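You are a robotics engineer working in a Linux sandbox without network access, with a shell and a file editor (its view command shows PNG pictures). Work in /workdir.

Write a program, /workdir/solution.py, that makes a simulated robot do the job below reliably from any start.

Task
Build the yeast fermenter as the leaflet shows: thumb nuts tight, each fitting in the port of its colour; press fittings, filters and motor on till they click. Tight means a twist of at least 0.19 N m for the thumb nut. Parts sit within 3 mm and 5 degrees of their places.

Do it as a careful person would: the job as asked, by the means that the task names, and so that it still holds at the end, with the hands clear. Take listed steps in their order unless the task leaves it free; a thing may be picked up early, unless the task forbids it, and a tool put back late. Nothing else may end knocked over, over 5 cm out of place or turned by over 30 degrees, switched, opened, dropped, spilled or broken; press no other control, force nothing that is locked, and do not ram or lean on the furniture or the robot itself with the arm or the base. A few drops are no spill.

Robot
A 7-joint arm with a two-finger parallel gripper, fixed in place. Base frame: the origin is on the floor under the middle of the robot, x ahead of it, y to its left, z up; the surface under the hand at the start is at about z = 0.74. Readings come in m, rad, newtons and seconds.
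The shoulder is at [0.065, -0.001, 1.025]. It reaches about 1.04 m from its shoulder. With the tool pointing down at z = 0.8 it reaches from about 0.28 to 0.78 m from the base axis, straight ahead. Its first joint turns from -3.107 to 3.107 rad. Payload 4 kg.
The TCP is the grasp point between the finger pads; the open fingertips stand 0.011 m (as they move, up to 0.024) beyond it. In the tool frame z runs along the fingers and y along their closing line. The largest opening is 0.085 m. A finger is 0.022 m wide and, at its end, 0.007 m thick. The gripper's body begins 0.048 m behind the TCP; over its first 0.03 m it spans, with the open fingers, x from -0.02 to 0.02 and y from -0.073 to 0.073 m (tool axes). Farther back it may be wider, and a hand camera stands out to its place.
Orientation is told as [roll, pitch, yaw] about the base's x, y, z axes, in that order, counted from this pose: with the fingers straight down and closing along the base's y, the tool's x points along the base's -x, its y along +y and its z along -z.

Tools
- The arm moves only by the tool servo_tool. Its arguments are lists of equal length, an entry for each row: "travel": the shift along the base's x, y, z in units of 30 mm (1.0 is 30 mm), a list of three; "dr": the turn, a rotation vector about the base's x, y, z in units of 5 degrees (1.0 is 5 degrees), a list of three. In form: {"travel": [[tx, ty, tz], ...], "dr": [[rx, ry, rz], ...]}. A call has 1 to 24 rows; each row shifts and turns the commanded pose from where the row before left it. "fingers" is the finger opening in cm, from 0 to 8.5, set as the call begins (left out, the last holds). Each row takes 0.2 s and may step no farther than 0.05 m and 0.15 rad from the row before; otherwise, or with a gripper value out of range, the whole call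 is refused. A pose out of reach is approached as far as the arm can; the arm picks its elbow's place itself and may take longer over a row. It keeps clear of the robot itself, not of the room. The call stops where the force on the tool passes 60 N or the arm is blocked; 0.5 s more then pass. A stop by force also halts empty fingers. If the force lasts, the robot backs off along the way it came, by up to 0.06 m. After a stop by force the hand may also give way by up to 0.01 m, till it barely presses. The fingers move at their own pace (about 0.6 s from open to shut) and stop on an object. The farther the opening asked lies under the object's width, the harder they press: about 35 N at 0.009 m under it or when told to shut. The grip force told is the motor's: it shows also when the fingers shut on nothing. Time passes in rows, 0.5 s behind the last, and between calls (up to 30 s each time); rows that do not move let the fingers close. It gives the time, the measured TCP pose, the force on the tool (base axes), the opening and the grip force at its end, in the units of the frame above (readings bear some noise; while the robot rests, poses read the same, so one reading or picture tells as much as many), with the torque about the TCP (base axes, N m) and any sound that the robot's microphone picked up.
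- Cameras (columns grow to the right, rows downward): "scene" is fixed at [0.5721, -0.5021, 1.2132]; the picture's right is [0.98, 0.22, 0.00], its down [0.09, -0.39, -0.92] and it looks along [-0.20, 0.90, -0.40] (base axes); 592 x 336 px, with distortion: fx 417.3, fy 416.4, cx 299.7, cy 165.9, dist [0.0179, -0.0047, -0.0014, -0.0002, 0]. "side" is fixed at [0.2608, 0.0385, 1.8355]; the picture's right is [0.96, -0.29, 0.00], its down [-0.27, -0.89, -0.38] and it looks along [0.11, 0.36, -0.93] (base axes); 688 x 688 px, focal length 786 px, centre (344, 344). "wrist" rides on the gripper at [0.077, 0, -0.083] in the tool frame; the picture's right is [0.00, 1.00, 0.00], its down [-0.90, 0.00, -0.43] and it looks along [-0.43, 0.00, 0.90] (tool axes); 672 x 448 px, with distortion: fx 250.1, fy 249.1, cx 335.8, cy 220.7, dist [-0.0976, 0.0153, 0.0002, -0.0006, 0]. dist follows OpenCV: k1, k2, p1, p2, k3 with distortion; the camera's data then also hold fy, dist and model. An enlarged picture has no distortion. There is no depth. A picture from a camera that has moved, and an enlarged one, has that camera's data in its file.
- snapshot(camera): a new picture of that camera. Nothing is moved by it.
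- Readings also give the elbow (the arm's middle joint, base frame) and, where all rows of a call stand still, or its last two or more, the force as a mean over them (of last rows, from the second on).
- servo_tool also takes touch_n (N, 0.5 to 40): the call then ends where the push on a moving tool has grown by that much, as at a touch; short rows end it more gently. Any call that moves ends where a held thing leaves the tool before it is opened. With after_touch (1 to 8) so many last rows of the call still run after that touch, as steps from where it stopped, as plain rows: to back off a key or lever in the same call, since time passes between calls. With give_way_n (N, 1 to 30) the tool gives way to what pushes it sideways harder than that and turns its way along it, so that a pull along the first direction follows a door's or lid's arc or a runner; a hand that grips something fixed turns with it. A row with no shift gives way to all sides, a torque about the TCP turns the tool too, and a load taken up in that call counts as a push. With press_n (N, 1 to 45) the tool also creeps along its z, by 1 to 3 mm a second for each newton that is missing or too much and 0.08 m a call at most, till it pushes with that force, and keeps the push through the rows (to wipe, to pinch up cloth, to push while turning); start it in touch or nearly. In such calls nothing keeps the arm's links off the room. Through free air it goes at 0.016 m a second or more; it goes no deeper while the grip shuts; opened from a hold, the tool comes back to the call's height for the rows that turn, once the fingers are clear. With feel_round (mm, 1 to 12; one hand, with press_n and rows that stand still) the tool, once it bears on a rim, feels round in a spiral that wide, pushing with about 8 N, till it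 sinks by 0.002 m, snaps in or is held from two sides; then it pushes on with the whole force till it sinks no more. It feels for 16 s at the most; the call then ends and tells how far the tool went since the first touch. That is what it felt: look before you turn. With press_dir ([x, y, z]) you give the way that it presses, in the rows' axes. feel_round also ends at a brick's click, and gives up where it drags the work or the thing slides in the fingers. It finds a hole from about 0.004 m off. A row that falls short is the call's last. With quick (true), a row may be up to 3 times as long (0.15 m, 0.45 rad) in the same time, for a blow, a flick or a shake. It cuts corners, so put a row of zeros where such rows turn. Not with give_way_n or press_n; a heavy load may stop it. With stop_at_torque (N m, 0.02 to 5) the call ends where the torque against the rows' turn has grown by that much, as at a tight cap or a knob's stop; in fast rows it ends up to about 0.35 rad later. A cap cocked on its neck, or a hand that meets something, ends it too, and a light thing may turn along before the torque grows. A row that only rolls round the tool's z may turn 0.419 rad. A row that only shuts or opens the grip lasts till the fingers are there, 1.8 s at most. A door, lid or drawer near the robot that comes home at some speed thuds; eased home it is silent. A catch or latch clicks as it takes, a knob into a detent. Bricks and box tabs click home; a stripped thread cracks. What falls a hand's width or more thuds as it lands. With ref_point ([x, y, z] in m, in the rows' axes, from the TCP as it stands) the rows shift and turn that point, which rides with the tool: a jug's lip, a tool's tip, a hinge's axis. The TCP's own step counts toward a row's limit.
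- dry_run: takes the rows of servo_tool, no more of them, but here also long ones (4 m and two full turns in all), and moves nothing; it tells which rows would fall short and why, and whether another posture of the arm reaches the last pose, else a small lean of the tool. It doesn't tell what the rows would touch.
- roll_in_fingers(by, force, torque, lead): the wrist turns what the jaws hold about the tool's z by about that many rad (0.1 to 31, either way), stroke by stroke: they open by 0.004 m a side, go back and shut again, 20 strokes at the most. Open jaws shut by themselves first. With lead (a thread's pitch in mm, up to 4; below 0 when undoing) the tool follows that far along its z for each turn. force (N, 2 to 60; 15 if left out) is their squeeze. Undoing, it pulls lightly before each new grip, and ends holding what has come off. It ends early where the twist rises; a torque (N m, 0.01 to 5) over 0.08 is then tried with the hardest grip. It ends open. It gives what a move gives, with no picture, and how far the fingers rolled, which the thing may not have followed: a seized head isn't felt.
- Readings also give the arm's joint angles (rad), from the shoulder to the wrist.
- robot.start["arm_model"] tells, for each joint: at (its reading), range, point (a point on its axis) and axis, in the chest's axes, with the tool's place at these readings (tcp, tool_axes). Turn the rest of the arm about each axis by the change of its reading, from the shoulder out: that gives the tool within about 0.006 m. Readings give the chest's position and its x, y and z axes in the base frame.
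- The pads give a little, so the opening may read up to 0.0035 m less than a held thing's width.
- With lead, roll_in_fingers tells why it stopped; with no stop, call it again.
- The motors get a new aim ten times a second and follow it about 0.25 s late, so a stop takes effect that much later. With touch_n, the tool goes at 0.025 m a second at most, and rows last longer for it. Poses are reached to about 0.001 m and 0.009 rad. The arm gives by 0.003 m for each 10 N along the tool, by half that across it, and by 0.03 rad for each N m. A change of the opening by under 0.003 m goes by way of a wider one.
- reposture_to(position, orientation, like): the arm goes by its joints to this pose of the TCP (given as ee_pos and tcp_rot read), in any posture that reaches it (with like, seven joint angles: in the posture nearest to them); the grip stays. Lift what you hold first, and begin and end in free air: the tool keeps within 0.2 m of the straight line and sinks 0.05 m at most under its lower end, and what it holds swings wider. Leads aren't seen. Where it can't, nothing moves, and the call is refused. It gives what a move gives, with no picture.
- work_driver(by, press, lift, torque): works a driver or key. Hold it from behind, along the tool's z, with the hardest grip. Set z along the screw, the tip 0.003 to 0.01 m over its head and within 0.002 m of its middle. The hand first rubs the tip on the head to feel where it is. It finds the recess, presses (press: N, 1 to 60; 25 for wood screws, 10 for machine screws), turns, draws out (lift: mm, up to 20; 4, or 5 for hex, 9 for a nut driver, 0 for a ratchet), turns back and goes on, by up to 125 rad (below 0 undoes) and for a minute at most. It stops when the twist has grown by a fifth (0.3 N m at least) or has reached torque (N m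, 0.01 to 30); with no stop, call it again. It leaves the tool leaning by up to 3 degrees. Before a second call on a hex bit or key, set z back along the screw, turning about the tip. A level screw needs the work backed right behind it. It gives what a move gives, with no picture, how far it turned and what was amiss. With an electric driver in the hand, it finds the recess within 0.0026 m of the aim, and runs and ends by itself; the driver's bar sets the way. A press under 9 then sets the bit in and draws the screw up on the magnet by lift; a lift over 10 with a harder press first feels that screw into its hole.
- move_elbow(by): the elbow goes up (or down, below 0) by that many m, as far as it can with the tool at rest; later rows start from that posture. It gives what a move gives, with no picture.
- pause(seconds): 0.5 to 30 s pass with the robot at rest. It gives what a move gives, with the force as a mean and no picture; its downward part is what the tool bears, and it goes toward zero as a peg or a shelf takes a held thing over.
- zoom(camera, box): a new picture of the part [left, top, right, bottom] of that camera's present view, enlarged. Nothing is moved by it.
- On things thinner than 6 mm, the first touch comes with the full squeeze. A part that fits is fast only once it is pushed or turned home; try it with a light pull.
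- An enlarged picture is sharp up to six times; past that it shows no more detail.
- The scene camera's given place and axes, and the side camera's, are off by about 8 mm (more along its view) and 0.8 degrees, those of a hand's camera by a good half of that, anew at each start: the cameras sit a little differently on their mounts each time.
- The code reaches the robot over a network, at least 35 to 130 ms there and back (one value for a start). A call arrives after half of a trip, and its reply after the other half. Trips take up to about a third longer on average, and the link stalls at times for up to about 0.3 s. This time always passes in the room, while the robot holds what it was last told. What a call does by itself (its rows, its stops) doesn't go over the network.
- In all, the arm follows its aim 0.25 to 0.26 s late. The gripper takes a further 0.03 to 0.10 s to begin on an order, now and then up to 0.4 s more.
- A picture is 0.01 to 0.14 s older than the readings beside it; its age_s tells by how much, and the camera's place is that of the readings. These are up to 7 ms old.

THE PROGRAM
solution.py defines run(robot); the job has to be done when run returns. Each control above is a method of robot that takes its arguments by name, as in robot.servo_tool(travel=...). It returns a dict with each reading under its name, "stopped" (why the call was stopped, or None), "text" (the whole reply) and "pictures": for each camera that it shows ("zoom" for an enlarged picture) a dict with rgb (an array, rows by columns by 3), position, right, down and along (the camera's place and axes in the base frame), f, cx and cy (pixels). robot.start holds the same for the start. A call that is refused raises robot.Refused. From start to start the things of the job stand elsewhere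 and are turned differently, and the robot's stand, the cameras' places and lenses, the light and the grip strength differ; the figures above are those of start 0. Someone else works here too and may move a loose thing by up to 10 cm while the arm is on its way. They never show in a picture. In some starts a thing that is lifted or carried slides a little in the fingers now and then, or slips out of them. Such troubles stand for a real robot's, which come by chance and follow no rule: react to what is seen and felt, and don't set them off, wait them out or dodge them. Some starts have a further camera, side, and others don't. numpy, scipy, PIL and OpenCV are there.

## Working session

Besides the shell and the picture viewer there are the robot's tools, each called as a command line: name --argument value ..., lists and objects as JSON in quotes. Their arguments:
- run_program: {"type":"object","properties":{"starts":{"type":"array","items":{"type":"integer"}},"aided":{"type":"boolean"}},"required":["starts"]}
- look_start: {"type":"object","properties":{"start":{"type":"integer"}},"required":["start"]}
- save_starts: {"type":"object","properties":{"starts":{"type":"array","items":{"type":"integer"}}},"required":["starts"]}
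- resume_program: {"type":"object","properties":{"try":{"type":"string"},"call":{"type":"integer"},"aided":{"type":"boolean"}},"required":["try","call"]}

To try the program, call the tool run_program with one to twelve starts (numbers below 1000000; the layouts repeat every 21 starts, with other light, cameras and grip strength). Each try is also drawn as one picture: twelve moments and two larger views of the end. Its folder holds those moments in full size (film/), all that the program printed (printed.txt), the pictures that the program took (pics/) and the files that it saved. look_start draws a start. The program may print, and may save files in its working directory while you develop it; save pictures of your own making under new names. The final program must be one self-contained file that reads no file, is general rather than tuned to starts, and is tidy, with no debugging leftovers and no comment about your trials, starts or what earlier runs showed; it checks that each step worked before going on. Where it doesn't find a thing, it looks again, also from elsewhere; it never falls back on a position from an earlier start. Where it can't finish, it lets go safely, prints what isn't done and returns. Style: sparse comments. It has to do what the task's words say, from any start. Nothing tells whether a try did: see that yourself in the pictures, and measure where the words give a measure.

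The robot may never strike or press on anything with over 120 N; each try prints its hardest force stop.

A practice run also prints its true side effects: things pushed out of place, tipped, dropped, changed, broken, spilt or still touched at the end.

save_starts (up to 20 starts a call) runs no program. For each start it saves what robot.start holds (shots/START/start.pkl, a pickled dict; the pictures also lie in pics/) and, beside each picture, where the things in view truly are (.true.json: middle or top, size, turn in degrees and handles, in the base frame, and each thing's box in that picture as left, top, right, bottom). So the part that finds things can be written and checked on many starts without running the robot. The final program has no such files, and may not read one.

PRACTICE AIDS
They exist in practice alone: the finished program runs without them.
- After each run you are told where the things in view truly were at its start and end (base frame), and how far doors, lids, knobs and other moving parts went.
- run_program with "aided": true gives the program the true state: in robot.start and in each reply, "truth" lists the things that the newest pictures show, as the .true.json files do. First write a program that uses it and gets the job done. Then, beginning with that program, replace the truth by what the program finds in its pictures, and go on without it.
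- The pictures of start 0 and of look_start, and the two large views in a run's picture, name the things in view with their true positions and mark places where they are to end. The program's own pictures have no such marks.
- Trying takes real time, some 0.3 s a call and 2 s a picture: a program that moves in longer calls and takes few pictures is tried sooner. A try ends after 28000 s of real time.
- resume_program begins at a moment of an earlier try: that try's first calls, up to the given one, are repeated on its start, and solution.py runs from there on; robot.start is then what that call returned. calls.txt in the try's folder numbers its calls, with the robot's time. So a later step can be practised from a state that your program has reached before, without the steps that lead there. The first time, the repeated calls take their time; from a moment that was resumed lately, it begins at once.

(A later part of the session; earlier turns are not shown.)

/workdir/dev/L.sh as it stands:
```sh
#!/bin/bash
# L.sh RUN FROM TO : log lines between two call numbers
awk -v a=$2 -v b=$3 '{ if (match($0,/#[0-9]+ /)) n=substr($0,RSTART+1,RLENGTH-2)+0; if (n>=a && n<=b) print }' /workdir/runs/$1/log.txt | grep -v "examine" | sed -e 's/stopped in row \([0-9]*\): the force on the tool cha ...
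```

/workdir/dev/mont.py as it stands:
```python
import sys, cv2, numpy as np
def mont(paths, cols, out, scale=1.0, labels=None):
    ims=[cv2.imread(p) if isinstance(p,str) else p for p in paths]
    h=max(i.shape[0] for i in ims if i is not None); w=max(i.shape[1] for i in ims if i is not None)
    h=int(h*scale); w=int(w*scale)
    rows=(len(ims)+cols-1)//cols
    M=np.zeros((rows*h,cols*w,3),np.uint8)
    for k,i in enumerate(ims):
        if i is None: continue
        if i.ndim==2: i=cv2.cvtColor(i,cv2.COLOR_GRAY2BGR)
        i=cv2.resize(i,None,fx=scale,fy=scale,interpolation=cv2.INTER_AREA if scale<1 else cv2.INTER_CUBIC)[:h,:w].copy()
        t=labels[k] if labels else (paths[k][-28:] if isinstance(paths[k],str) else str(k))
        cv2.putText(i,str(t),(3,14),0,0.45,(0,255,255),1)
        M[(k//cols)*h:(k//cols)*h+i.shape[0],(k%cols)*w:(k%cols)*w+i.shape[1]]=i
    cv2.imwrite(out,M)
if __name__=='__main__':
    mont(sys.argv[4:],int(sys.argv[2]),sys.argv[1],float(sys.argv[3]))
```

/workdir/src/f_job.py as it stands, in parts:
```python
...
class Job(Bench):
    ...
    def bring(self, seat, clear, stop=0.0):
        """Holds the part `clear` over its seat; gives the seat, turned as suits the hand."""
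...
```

```bash
cd /workdir
dev/L.sh 022_start6 96 104 170 | grep -v "^  #"; dev/L.sh 022_start6 146 149 170 | grep fit@;  grep -E "calibrate|measure_base" runs/022_start6/log.txt | cut -c1-150 | head -4;  dev/L.sh 022_start6 378 392 150; python3 dev/mont.py dev/m1.png 3 0.6 runs/022_start6/fit_10[23]_IMP* $(ls runs/022_start6/fit_14*_IMP* | tail -1) $(ls runs/022_start9/fit_33*_IMP* | head -1) $(ls runs/022_start6/fit_0*_BASE* | tail -1) $(ls runs/022_start6/fit_38*_GLASS* | tail -1)
```

```text
 pick upper impeller slant=0 tilt=0
 choose roll=-0.2 tilt=0 room=12.7 reach=186
  fit@100 measure_held IMPELLER 0.79 at=[345.59 431.01 918.25] d=[ 0.36 -0.04 -0.35] r=[-0.27  0.47  0.56] err=[-0.4  -0.09 -0.75] ttilt=1
  fit@104 measure_held IMPELLER 0.28 at=[344.24 431.46 918.18] d=[ 0.17 -0.25  4.93] r=[ 0.03  3.98 -0.26] err=[0.89 1.09 2.16] ttilt=45
  fit@105 measure_held IMPELLER 0.34 at=[337.69 425.21 905.39] d=[ 9.22 -0.45 -7.86] r=[-0.09 22.7  -0.93] err=[ -7.25  -6.7  -11.16] ttilt=45
TROUBLE the upper impeller is not in the fingers as it should be
  fit@147 measure IMPELLER 0.80 at=[579.31 -76.85 740.  ] d=[ 0.1  -0.33  0.  ] r=[0.   0.   0.04] err=[ 0.31 -0.85  0.  ] ttilt=0
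  fit@147 measure IMPELLER 0.80 at=[579.31 -76.85 740.  ] d=[0. 0. 0.] r=[0. 0. 0.] err=[ 0.31 -0.85  0.  ] ttilt=0
 calibrate (True, array([ 4.18, -0.36,  2.46]))
  #378 servo1 fingers: 0.0 p=[277.9,624.8,862.3] F=[-0.03,0.29,-0.09] T=[-0.02,-0.04,-0.03] w=4.9/22 j3,7=-0.2,-0.0  
  #379 servo1  p=[278.8,623.7,876.9] F=[-0.2,0.3,-3.9] T=[-0.07,-0.21,-0.02] w=4.9/22 j3,7=-0.2,-0.0  
 pick glass slant=0 tilt=0
 choose roll=0.2 tilt=0 room=10.0 reach=178
  #380 servo23  p=[396.9,400.4,1038.9] F=[-0.28,0.02,-3.65] T=[-0.06,-0.21,-0.03] w=4.9/22 j3,7=-0.2,0.1  
  fit@381 measure_held GLASS 0.68 at=[348.44 428.36 914.79] d=[ 1.24  1.81 -1.64] r=[0.7  0.1  1.19] err=[-0.43  0.66 -1.21] ttilt=1
  #382 servo15 touch_n: 8 p=[397.4,399.4,910.3] F=[-0.2,0.3,-3.6] T=[-0.17,-0.21,-0.01] w=4.9/22 j3,7=-0.2,0.1  
  #383 servo3  p=[398.3,401.2,895.5] F=[0.16,-0.2,-4.01] T=[-0.12,-0.18,0.01] w=4.9/22 j3,7=-0.2,0.1  
  #384 servo3  p=[397.0,402.2,895.6] F=[-0.05,-0.01,-3.67] T=[-0.14,-0.16,-0.01] w=4.9/22 j3,7=-0.2,0.1  
  #385 servo12 touch_n: 5 p=[397.1,402.2,892.4] F=[0.0,-0.5,-2.9] T=[-0.04,-0.18,0.01] w=4.9/22 j3,7=-0.2,0.1 TOUCH6 
  #386 servo4  p=[395.9,401.8,901.2] F=[-0.2,-0.13,-4.1] T=[-0.1,-0.19,0.03] w=4.9/22 j3,7=-0.2,0.1  
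  fit@387 measure_held GLASS 0.75 at=[346.04 430.09 778.29] d=[-0.08  0.2   0.47] r=[-0.01  0.03 -0.01] err=[-0.06  0.17 -0.71] ttilt=0
  #388 servo3  p=[396.0,403.1,895.8] F=[0.14,0.08,-3.96] T=[-0.12,-0.18,0.0] w=4.9/22 j3,7=-0.2,0.1  
  #389 servo12 touch_n: 5 p=[396.5,404.1,892.3] F=[-0.3,-1.0,-2.5] T=[-0.03,-0.19,0.04] w=4.9/22 j3,7=-0.2,0.1 TOUCH6 
  #390 servo4  p=[396.3,402.9,901.1] F=[0.08,0.03,-3.87] T=[-0.1,-0.17,0.01] w=4.9/22 j3,7=-0.2,0.1  
  fit@391 measure_held GLASS 0.78 at=[346.35 431.15 778.12] d=[ 0.05 -0.08 -0.06] r=[-0.01 -0.01  0.02] err=[-0.74  0.26 -0.88] ttilt=0
  #392 servo3  p=[398.0,401.1,896.1] F=[-0.01,-0.28,-3.99] T=[-0.09,-0.2,0.01] w=4.9/22 j3,7=-0.2,0.1  [ WARN:0@0.018] global loadsave.cpp:275 findDecoder imread_('runs/022_start6/fit_10[23]_IMP*'): can't open/read file: check file path/integrity
```

View /workdir/dev/m1.png

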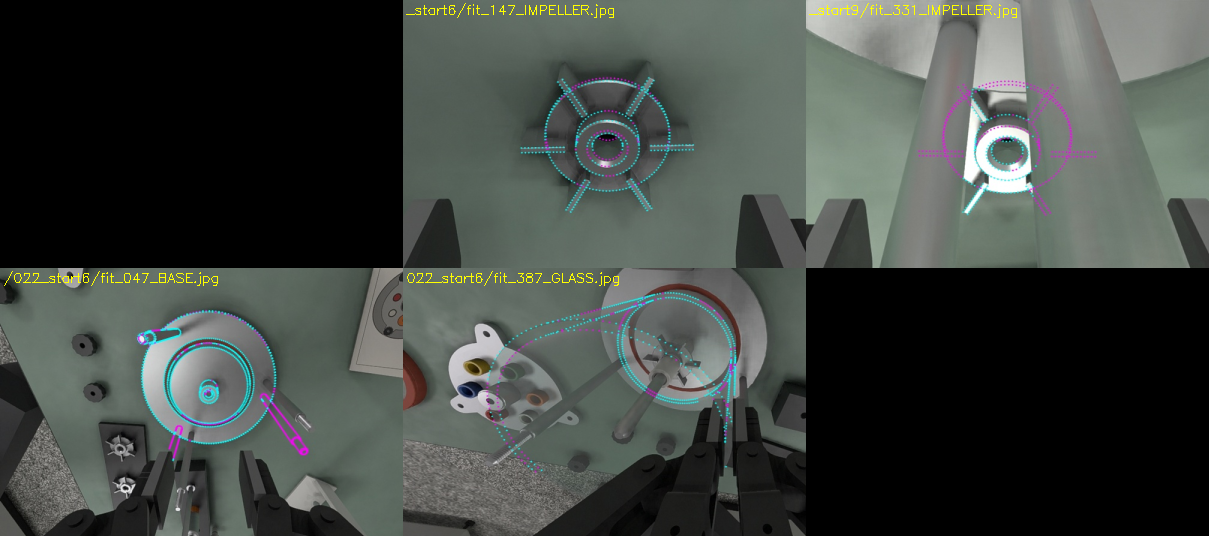

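```bash
cd /workdir; wc -l src/*.py dev/*.py; cat src/a_geo.py
```

```text
   112 src/a_geo.py
   128 src/b_models.py
   252 src/c_vision.py
   240 src/d_arm.py
   173 src/e_search.py
   739 src/f_job.py
    47 dev/ba0.py
    16 dev/bias.py
     6 dev/build.py
    29 dev/data.py
    20 dev/drops.py
     6 dev/ed.py
    32 dev/exp1.py
    20 dev/exp10.py
    39 dev/exp11.py
    50 dev/exp12.py
    40 dev/exp13.py
    39 dev/exp2.py
    34 dev/exp3.py
    26 dev/exp4.py
     2 dev/exp5.py
    22 dev/exp6.py
    23 dev/exp7.py
     2 dev/exp8.py
     2 dev/exp9.py
    36 dev/exp_base.py
   185 dev/hooks.py
    10 dev/ins.py
    36 dev/meas.py
     8 dev/meas2.py
    35 dev/meas3.py
    17 dev/mont.py
    12 dev/refit.py
     8 dev/showlog.py
     8 dev/slides.py
     9 dev/slips.py
    23 dev/story.py
    28 dev/t1.py
    38 dev/t2.py
     7 dev/t3.py
    23 dev/t4.py
    10 dev/tab.py
     8 dev/tries.py
    46 dev/vis0.py
    11 dev/widths.py
  2657 total
"""Builds the yeast fermenter of the leaflet. Lengths are in mm and angles in rad."""
from contextlib import suppress
from functools import cached_property, lru_cache, partial
from itertools import product
from typing import NamedTuple

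import cv2
import numpy as np
from scipy.ndimage import maximum_filter1d
from scipy.signal import fftconvolve
from scipy.spatial.transform import Rotation

BENCH = 740.0
UP = np.array([0.0, 0.0, 1.0])
FINGERS_DOWN = np.diag([-1.0, 1.0, -1.0])


class Trouble(Exception):
    """A step did not work."""


class BadGrip(Trouble):
    """The part has to be gripped anew."""


# ---------------------------------------------------------------- geometry

def spin(vector):
    return Rotation.from_rotvec(vector).as_matrix()


def turn(angle):
    return spin([0.0, 0.0, angle])


def twist(matrix):
    return Rotation.from_matrix(matrix).as_rotvec()


def wrap(angle):
    return (angle + np.pi) % (2 * np.pi) - np.pi


def unit(vector):
    return vector / (np.linalg.norm(vector, axis=-1, keepdims=True) + 1e-12)


def polar(radius, angle, z=0.0):
    return np.stack(np.broadcast_arrays(radius * np.cos(angle), radius * np.sin(angle), z), -1)


def bearing(vector):
    return np.arctan2(vector[1], vector[0])


def gap(a, b):
    return float(np.hypot(a[0] - b[0], a[1] - b[1]))


def axes_round(y, z):
    """Axes with this y, and z as near to the given one as can be."""
    x = unit(np.cross(y, z))
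    return np.column_stack([x, y, np.cross(x, y)])


class Pose:
    def __init__(self, p=(0.0, 0.0, 0.0), R=None):
        self.p = np.array(p, float)
        self.R = np.eye(3) if R is None else R

    def __matmul__(self, other):
        return Pose(self(other.p), self.R @ other.R)

    def __call__(self, points):
        points = np.asarray(points, float)
        return (points.reshape(-1, 3) @ self.R.T + self.p).reshape(points.shape)

    def inv(self):
        return Pose(-self.R.T @ self.p, self.R.T)

    def shifted(self, by):
        return Pose(self.p + by, self.R)

    def raised(self, by):
        return self.shifted(by * UP)

    def backed(self, by):
        return self.shifted(-by * self.R[:, 2])

    def turned(self, vector, about):
        R = spin(vector)
        return Pose(R @ (self.p - about) + about, R @ self.R)

    @property
    def yaw(self):
        return bearing(self.R[:, 1]) - np.pi / 2

    @property
    def lean(self):
        return float(np.arccos(np.clip(self.R[2, 2], -1, 1)))


def leaning(pose):
    """Axes with the same z as the pose, and a level y."""
    return turn(bearing(pose.R[:, 2])) @ spin([0.0, pose.lean, 0.0])


def hand_axes(yaw, tilt=0.0):
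    """Closing line level; a positive tilt points the fingers toward the camera's side."""
    return turn(yaw) @ spin([0.0, tilt, 0.0]) @ FINGERS_DOWN
```

```bash
cd /workdir; cat src/b_models.py
```

```text
# ---------------------------------------------------------------- shapes of the parts

class Round:
    """A solid of revolution, from the (radius, height) corners of its section."""
    CELL = 0.2

    def __init__(self, corners, at=(0.0, 0.0, 0.0), clear=False):
        self.corners, self.at = np.array(corners, float), np.array(at, float)
        self.low = self.corners[:, 1].min()
        cells = (self.corners - [0, self.low]) / self.CELL + [0, 2]
        solid = np.zeros((int(cells[:, 1].max()) + 4, int(cells[:, 0].max()) + 4), np.uint8)
        if not clear:
            cv2.fillPoly(solid, [np.round(cells).astype(np.int32)], 1)
        self.solid = cv2.erode(solid, np.ones((4, 4), np.uint8), anchor=(1, 1)) > 0

    def holds(self, points):
        q = points - self.at
        row = np.clip((q[..., 2] - self.low) / self.CELL + 2.5, 0, self.solid.shape[0] - 1)
        col = np.minimum(np.hypot(q[..., 0], q[..., 1]) / self.CELL + 0.5, self.solid.shape[1] - 1)
        return self.solid[row.astype(int), col.astype(int)]

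    def edges(self, eye, step):
        eye = eye - self.at
        for (r, z), (r2, z2) in zip(self.corners, np.roll(self.corners, -1, 0)):
            if r > 0:
                count = int(np.clip(2 * np.pi * r / step, 16, 150))
                around = np.arange(count) * 2 * np.pi / count
                yield polar(r, around, z) + self.at, polar(1.0, around + np.pi / 2)
            if min(r, r2) > 0 and abs(z2 - z) > 2:
                cosine = (r + (r2 - r) / (z2 - z) * (eye[2] - z)) / (np.hypot(*eye[:2]) + 1e-9)
                for side in (-1, 1) if abs(cosine) < 1 else ():
                    angle = bearing(eye) + side * np.arccos(cosine)
                    yield straight(polar(r, angle, z) + self.at, polar(r2, angle, z2) + self.at, step)


def straight(a, b, step):
    count = int(np.ceil(np.linalg.norm(b - a) / step))
    points = a + np.outer((np.arange(count) + 0.5) / count, b - a)
    return points, np.tile(unit(b - a), (count, 1))


class Model:
    """Round solids and loose straight edges; z = 0 is the underside."""

    def __init__(self, *rounds, lines=(), step=1.0):
        self.rounds, self.lines, self.step = rounds, lines, step
        self.corners = np.concatenate([r.corners + [np.hypot(*r.at[:2]), r.at[2]] for r in rounds]
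                                      + [[(np.hypot(*end[:2]), end[2]) for end in line] for line in lines])
        self.radius, self.height = self.corners.max(0)
        self.middle, self.size = self.height / 2 * UP, np.hypot(2 * self.radius, self.height)
        self.posts = [(np.zeros(3), self.radius, lines[0][0][2])] if lines else []
        for shape in rounds:
            steps = shape.corners[[not ((shape.corners >= c).all(1) & (shape.corners != c).any(1)).any() for c in shape.corners]]
            self.posts += [(shape.at, r, z) for r, z in steps]

    def lowest(self, pose):
        return pose.p[2] + (self.corners @ [-np.sin(pose.lean), np.cos(pose.lean)]).min()

    def resting(self, point, R):
        """The pose with the middle over the point and the lowest edge at its height."""
        pose = Pose(point - R @ self.middle, R)
        return pose.raised(point[2] - self.lowest(pose))

    def holds(self, points):
        return np.any([r.holds(points) for r in self.rounds], 0)

    def edges(self, eye):
        found = [edge for r in self.rounds for edge in r.edges(eye, self.step)]
        found += [straight(a, b, self.step) for a, b in self.lines]
        points, tangents = (np.concatenate(part) for part in zip(*found))
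        seen = ~self.holds(sight_lines(points, eye)).any(1)
        return points[seen], tangents[seen]


def sight_lines(points, eye):
    return points[:, None] + unit(eye - points)[:, None] * np.geomspace(0.6, 130, 44)[:, None]


def solid(*corners, at=(0.0, 0.0, 0.0)):
    return Round([(0, corners[0][1]), *corners, (0, corners[-1][1])], at)


def fins(count, inner, outer, thickness, z):
    return [(turn(a) @ [inner, y, z], turn(a) @ [outer, y, z])
            for a in np.arange(count) * 2 * np.pi / count for y in (-thickness / 2, thickness / 2)]


def head(z):
    return [(9.1, z), (9.1, z + 33), (8.2, z + 34)]


def nipple(z):
    return [(4, z), (4, z + 7), (2.5, z + 10)]


STUDS = polar(77.0, np.radians([90, 205, 335]))
COLOURS = ("orange", "green", "yellow", "blue", "red", "white")
PORTS = dict(zip(COLOURS, polar(40.0, np.radians(60 * np.arange(6)), 18.0)))

BASE = Model(
    solid((90, 5), (90, 21), (89, 22), (60.5, 22.2), (55.3, 22.4), (55.3, 25), (51, 30)),
    Round([(11, 30), (11, 57.5), (6.7, 57.5), (4.2, 55), (4.2, 30)]),
    *[solid((4, 22), (4, 144), (3, 144), (3, 160), (2.2, 161), at=stud) for stud in STUDS], step=2.0)
PLATE = Model(
    Round([(4.5, 0), (66, 0), (66, 7.5), (15, 8), (15, 27.3), (13.5, 29.1), (4.5, 29.2)]),
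    *[Round([(9.7, 8), (9.7, 17.7), (7.8, 18), (6.3, 16.3), (6.3, 8)], port * [1, 1, 0]) for port in PORTS.values()],
    *[Round([(3.6, 8), (3.6, 7.9)], stud) for stud in STUDS], step=1.5)
SHAFT = Model(solid((2.5, 0), (4, 2), (4, 28), (7, 28), (7, 34), (4, 34), (4, 131), (2.3, 135)), step=1.5)
IMPELLER = Model(
    Round([(4.2, 1.3), (5.6, 0), (8.7, 0), (8.7, 6), (17.7, 6), (17.7, 8), (8.7, 8), (8.7, 14), (5.6, 14), (4.2, 12.7)]),
    lines=fins(6, 11.5, 24, 1.5, 14))
SPACER = Model(Round([(4.2, 0), (8, 0), (8, 28), (5.6, 28), (4.2, 26.6)]))
GLASS = Model(Round([(55.8, 0), (60, 0), (60, 120), (55.8, 120)], clear=True), step=2.5)
CAGE = Model(*[Round([(51.5, z), (54.5, z), (54.5, z + 10), (51.5, z + 10)]) for z in (5.5, 85.5)],
             lines=fins(4, 47, 53.5, 2, 100) + [(polar(r, a, 100), polar(r, a)) for a in np.arange(4) * np.pi / 2 for r in (47, 53)],
             step=2.5)
GASKET = Model(Round([(60.5, 0), (64.7, 0), (64.7, 12), (55.5, 12), (55.5, 9), (60.5, 9)]), step=2.5)
NUT = Model(Round([(3.2, 0), (7, 0), (7, 6), (13, 6), (13, 17), (3.2, 17)]))
PROBE = Model(solid((4, 0), (6, 3), (6, 100), *head(100)), step=1.5)
THIN_PROBE = Model(solid((1.5, 0), (2, 2), (2, 66), (6, 78), (6, 100), *head(100)), step=1.5)
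SPARGER = Model(solid((5, 0), (5, 14), (3, 16), (3, 76), (6, 88), (6, 110), *head(110), *nipple(144)), step=1.5)
CONDENSER = Model(solid((4.5, 0), (6, 2), (6, 22), (9, 22), (9, 32), (11, 34), (11, 72), (8.8, 74.3), *nipple(74.3)))
PLUG = Model(solid((4.5, 0), (6, 2), (6, 22), (9.3, 22), (9.3, 41), (8.3, 42)))
FILTER = Model(solid((7.5, 0), (7.5, 13), (15, 14.5), (15, 19.5), (15, 24), (15, 28.7), (3, 31), (3, 37), (3.7, 38.5), (2.3, 43)))
MOTOR = Model(Round([(15.3, 0), (20, 0), (20, 14), (20, 73), (18, 75.5), (5.8, 75.5), (5.8, 81), (2.8, 81),
                     (2.8, 70), (0, 70), (0, 14), (15.3, 14)]))
```

```bash
cd /workdir; cat src/c_vision.py
```

```text
# ---------------------------------------------------------------- pictures

CAMERA = Pose([76.8, 0.0, -83.06], spin([0.0, np.radians(-25.5), 0.0]) @ turn(np.pi / 2))


def fingertips(opening):
    """How far the fingertips stand beyond the TCP."""
    return np.sqrt(57.15 ** 2 - (opening / 2 - 5.5) ** 2) - 33.0


def in_hand_body(points, opening):
    x, y, back = abs(points[..., 0]), abs(points[..., 1]) - opening / 2, fingertips(opening) - points[..., 2]
    pads = (x < 12) & (y > -0.4) & (y < 15) & (back > -1)
    links = (x < 21) & (y > -1.5 - 0.6 * np.maximum(back - 40, 0) * (opening > 20)) & (back > 36)
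    links &= (y < 24 + 1.3 * (back - 36)) & (y + opening / 2 < 78)
    return pads | links | ((x < 22) & (y + opening / 2 < 45) & (points[..., 2] < -46))


class Lens:
    def __init__(self, picture):
        self.focal = np.float32([picture["f"], picture.get("fy", picture["f"])])
        self.centre = np.float32([picture["cx"] - 0.5, picture["cy"] - 0.5])
        self.dist = picture.get("dist")
        self.size = np.array(picture["rgb"].shape[1::-1])

    def project(self, points):
        depth = np.maximum(points[..., 2], 1e-3)
        x, y = points[..., 0] / depth, points[..., 1] / depth
        if self.dist is not None:
            k1, k2, p1, p2, k3 = self.dist
            x, y = np.clip(x, -50, 50), np.clip(y, -50, 50)
            r2 = x * x + y * y
            k = 1 + r2 * (k1 + r2 * (k2 + r2 * k3))
            x, y = x * k + 2 * p1 * x * y + p2 * (r2 + 2 * x * x), y * k + p1 * (r2 + 2 * y * y) + 2 * p2 * x * y
        return np.stack([x * self.focal[0] + self.centre[0], y * self.focal[1] + self.centre[1]], -1)

    def shows(self, pixels, border=3):
        return ((pixels > border) & (pixels < self.size - 1 - border)).all(-1)


def camera_axes(picture):
    u, _, vt = np.linalg.svd(np.column_stack([picture["right"], picture["down"], picture["along"]]))
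    return u @ vt


def sample(image, pixels, how=cv2.INTER_LINEAR):
    pixels = np.clip(pixels, -9, 9999).astype(np.float32)
    return cv2.remap(image, pixels, None, how, borderMode=cv2.BORDER_CONSTANT)


def edge_directions(image, floor):
    """Doubled-angle direction of the colour gradient, of length near 1 on any clear edge."""
    gx, gy = (cv2.Sobel(image, cv2.CV_32F, *order, scale=1 / 8) for order in ((1, 0), (0, 1)))
    xx, yy, xy = (cv2.transform(a * b, np.ones((1, 3), np.float32)) for a, b in ((gx, gx), (gy, gy), (gx, gy)))
    strength = xx + yy + floor ** 2
    return cv2.merge([(xx - yy) / strength, 2 * xy / strength])


@lru_cache(maxsize=6)
def smoothed(view):
    return cv2.GaussianBlur(view.rgb.astype(np.float32), (0, 0), 0.7)


@lru_cache(maxsize=3)
def edge_field(view, blur):
    return cv2.GaussianBlur(edge_directions(smoothed(view), 2.0), (0, 0), max(blur, 0.5))


class View:
    """A wrist picture, with the hand's pose and the camera's place on the hand."""

    def __init__(self, picture, hand, mount, opening):
        self.rgb, self.lens, self.hand, self.opening = picture["rgb"], Lens(picture), hand, opening
        self.mount(mount)

    def mount(self, mount):
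        self.camera = self.hand @ mount
        self.to_camera = self.camera.inv()

    def project(self, points):
        return self.lens.project(self.to_camera(points))

    def scale(self, point):
        return self.lens.focal[0] / max(self.to_camera(point)[2], 20.0)

    def shows(self, points):
        """Which of the points lie in the picture, and not behind the hand."""
        shown = self.lens.shows(self.project(points))
        out = points[shown] - self.camera.p
        depths = np.minimum(np.linspace(30, 170, 36), np.linalg.norm(out, axis=1, keepdims=True) - 0.6)
        rays = self.camera.p + unit(out)[:, None] * depths[..., None]
        shown[shown] = ~in_hand_body(self.hand.inv()(rays), self.opening).any(1)
        return shown

    def outline(self, model, pose, hiding=()):
        """The model's edges that this view should show, in the model's axes."""
        points, tangents = model.edges(pose.inv()(self.camera.p))
        rays = sight_lines(pose(points), self.camera.p)
        seen = self.shows(pose(points))
        for other, place in hiding:
            seen &= ~other.holds(place.inv()(rays)).any(1)
        return points[seen], tangents[seen]

    def normals(self, points, tangents):
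        pixels = self.project(points)
        along = unit(self.project(points + 0.05 * tangents) - pixels)
        return pixels, np.stack([-along[..., 1], along[..., 0]], -1)

    def agreement(self, points, tangents, places, blur):
        """For each row of places, how well edges run there as they do at the points."""
        n = self.normals(points, tangents)[1]
        seen = sample(edge_field(self, round(blur, 1)), self.lens.project(places))
        return seen[..., 0] @ (n[:, 0] ** 2 - n[:, 1] ** 2) + seen[..., 1] @ (2 * n[:, 0] * n[:, 1])

    def snap(self, points, tangents, reach):
        """The nearest strong edge across each point: pixels, normals and weights."""
        pixels, n = self.normals(points, tangents)
        along = np.stack([n[:, 1], -n[:, 0]], 1)
        steps = np.arange(-np.ceil(1.5 * reach) - 1, np.ceil(1.5 * reach) + 1.1, 0.5)
        across = pixels[:, None] + n[:, None] * steps[:, None]
        colours = sum(sample(smoothed(self), across + along[:, None] * k, cv2.INTER_CUBIC) for k in (-1.5, 0, 1.5)) / 3
        slope, steps = np.linalg.norm(colours[:, 2:] - colours[:, :-2], axis=2), steps[1:-1]
        peak = np.zeros(slope.shape, bool)
        peak[:, 1:-1] = (slope[:, 1:-1] >= slope[:, 2:]) & (slope[:, 1:-1] > slope[:, :-2])
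        peak &= self.lens.shows(across[:, 1:-1], 2)
        best = (peak * np.sqrt(slope) * np.exp(-0.5 * (steps / reach) ** 2)).argmax(1).clip(1, len(steps) - 2)
        rows = np.arange(len(best))
        before, top, after = (slope[rows, best + k] for k in (-1, 0, 1))
        offset = steps[best] + 0.25 * (before - after) / np.minimum(before - 2 * top + after, -1e-6)
        found = peak[rows, best]
        return pixels + n * np.where(found, offset, 0)[:, None], n, found * np.clip((top - 1.0) / 3, 0, 1)


def best_views(views, points, count):
    worth = {view: view.shows(points).mean() ** 2 * view.scale(points.mean(0)) for view in views}
    return [view for view in sorted(worth, key=worth.get)[-count:] if worth[view]]


def settle(residuals, x, weights, tolerance):
    """Robust least squares; x is in units of its prior spread."""
    for _ in range(3):
        r = residuals(x)
        J = np.stack([(residuals(x + 1e-3 * e) - r) / 1e-3 for e in np.eye(len(x))], 1)
        w = weights / (1 + (r / tolerance) ** 2) ** 2
        x = x - np.linalg.solve(J.T @ (J * w[:, None]) + np.eye(len(x)), J.T @ (w * r) + x)
    return x


class Freedom:
    """How far a pose may be off: shifts and turns in the given axes, about a pivot."""

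    def __init__(self, pose, spread, axes=np.eye(3), pivot=None):
        self.pose, self.spread, self.axes = pose, np.array(spread, float), axes
        self.pivot = pose.p if pivot is None else pivot

    def at(self, change):
        return self.pose.turned(self.axes @ change[3:], self.pivot).shifted(self.axes @ change[:3])

    def scores(self, views, model, changes, blur, hiding=()):
        R = spin(changes[:, 3:] @ self.axes.T)
        origins = R @ (self.pose.p - self.pivot) + self.pivot + changes[:, :3] @ self.axes.T
        score = np.zeros(len(changes))
        for view in views:
            points, tangents = view.outline(model, self.pose, hiding)
            if len(points):
                stride = 1 + len(points) // 200
                points, tangents = points[::stride], tangents[::stride]
                turns = (view.to_camera.R @ R @ self.pose.R).astype(np.float32)
                for rows in np.array_split(np.arange(len(R)), 1 + len(R) // 2000):
                    places = (turns[rows].reshape(-1, 3) @ points.T.astype(np.float32)).reshape(len(rows), 3, -1)
                    places += view.to_camera(origins[rows])[..., None]
                    score[rows] += stride * view.agreement(self.pose(points), tangents @ self.pose.R.T, np.swapaxes(places, 1, 2),
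                                                           blur * view.scale(self.pose(points.mean(0))))
        return score


def grid(*ranges):
    """All combinations of changes, from a (reach, step) or None for each of the six freedoms."""
    axes = [np.zeros(1) if r is None else np.arange(-int(r[0] / r[1]), int(r[0] / r[1]) + 1) * r[1] for r in ranges]
    return np.stack(np.meshgrid(*axes, indexing="ij"), -1).reshape(-1, 6)


def refine(views, model, freedom, change, hiding=(), reaches=(1.2, 0.7, 0.4, 0.3)):
    """Pulls the model onto the edges; gives its pose and the share of its edges that are there."""
    x = change / np.maximum(freedom.spread, 1e-9)
    shown = [(view, *view.outline(model, freedom.at(change), hiding)) for view in views]
    shown = [(view, points, tangents) for view, points, tangents in shown if len(points) > 15]
    if not shown:
        return freedom.pose, 0.0
    scales = [view.scale(freedom.at(change)(points.mean(0))) for view, points, _ in shown]
    for reach in reaches:
        pose = freedom.at(x * freedom.spread)
        snapped = [view.snap(pose(points), tangents @ pose.R.T, max(reach * scale, 1.2))
                   for (view, points, tangents), scale in zip(shown, scales)]

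        def residuals(x):
            moved = freedom.at(x * freedom.spread)
            return np.concatenate([((view.project(moved(points)) - pixels) * n).sum(1) / max(0.3 * scale, 1.0)
                                   for (view, points, _), (pixels, n, _), scale in zip(shown, snapped, scales)])

        weights = np.concatenate([w for _, _, w in snapped])
        x = settle(residuals, x, weights, max(reach / 0.3, 1.0))
    return freedom.at(x * freedom.spread), float(np.mean(weights * (abs(residuals(x)) < 0.9)))


def fit(views, model, freedom, changes=None, blur=0.6, hiding=(), tries=3):
    """Refines the best few of the changes."""
    starts = [np.zeros(6)]
    if changes is not None:
        score, lever = freedom.scores(views, model, changes, blur, hiding), 0.4 * model.height + model.radius
        starts = []
        while len(starts) < tries and score.max() > -np.inf:
            starts.append(changes[score.argmax()])
            score[(abs(changes - starts[-1]) * np.repeat([1, lever], 3)).max(1) < 3.5 * blur] = -np.inf
    return max((refine(views, model, freedom, start, hiding) for start in starts), key=lambda found: found[1])


def calibrate(views, model, pose, mount):
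    """The camera's place on the hand, from several views of one still thing."""
    spread = np.array([6, 6, 9, 0.01, 0.01, 0.01, 5, 5, 0.5, 0, 0, 0.05])
    freedom = Freedom(pose, spread[6:])

    def apply(x):
        change = x * spread
        moved = mount @ Pose(change[:3], spin(change[3:6]))
        for view in views:
            view.mount(moved)
        return moved, freedom.at(change[6:])

    # Each view is matched by itself first, since the camera's error displaces the thing differently in each.
    x, snapped, shown = np.zeros(12), [], []
    for view in views:
        alone = Freedom(pose, [9, 9, 9, 0.02, 0.02, 0.05])
        seen, _ = fit([view], model, alone, grid((15, 1.5), (15, 1.5), (6, 6), None, None, (0.04, 0.04)), 1.1)
        shown.append(view.outline(model, seen))
        snapped.append(view.snap(seen(shown[-1][0]), shown[-1][1] @ seen.R.T, 1.5))

    def residuals(x):
        seen = apply(x)[1]
        return np.concatenate([((view.project(seen(points)) - pixels) * n).sum(1)
                               for view, (points, _), (pixels, n, _) in zip(views, shown, snapped)])

    for tolerance in (50, 6, 2, 1, 1):
        weights = np.concatenate([w for _, _, w in snapped])
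        x = settle(residuals, x, weights, tolerance)
        moved, seen = apply(x)
        if tolerance <= 2:
            snapped = [view.snap(seen(points), tangents @ seen.R.T, 1.3) for view, (points, tangents) in zip(views, shown)]
    still = Freedom(seen, np.zeros(6))
    return moved, seen, min(refine([view], model, still, np.zeros(6), reaches=(0.3,))[1] for view in views)
```

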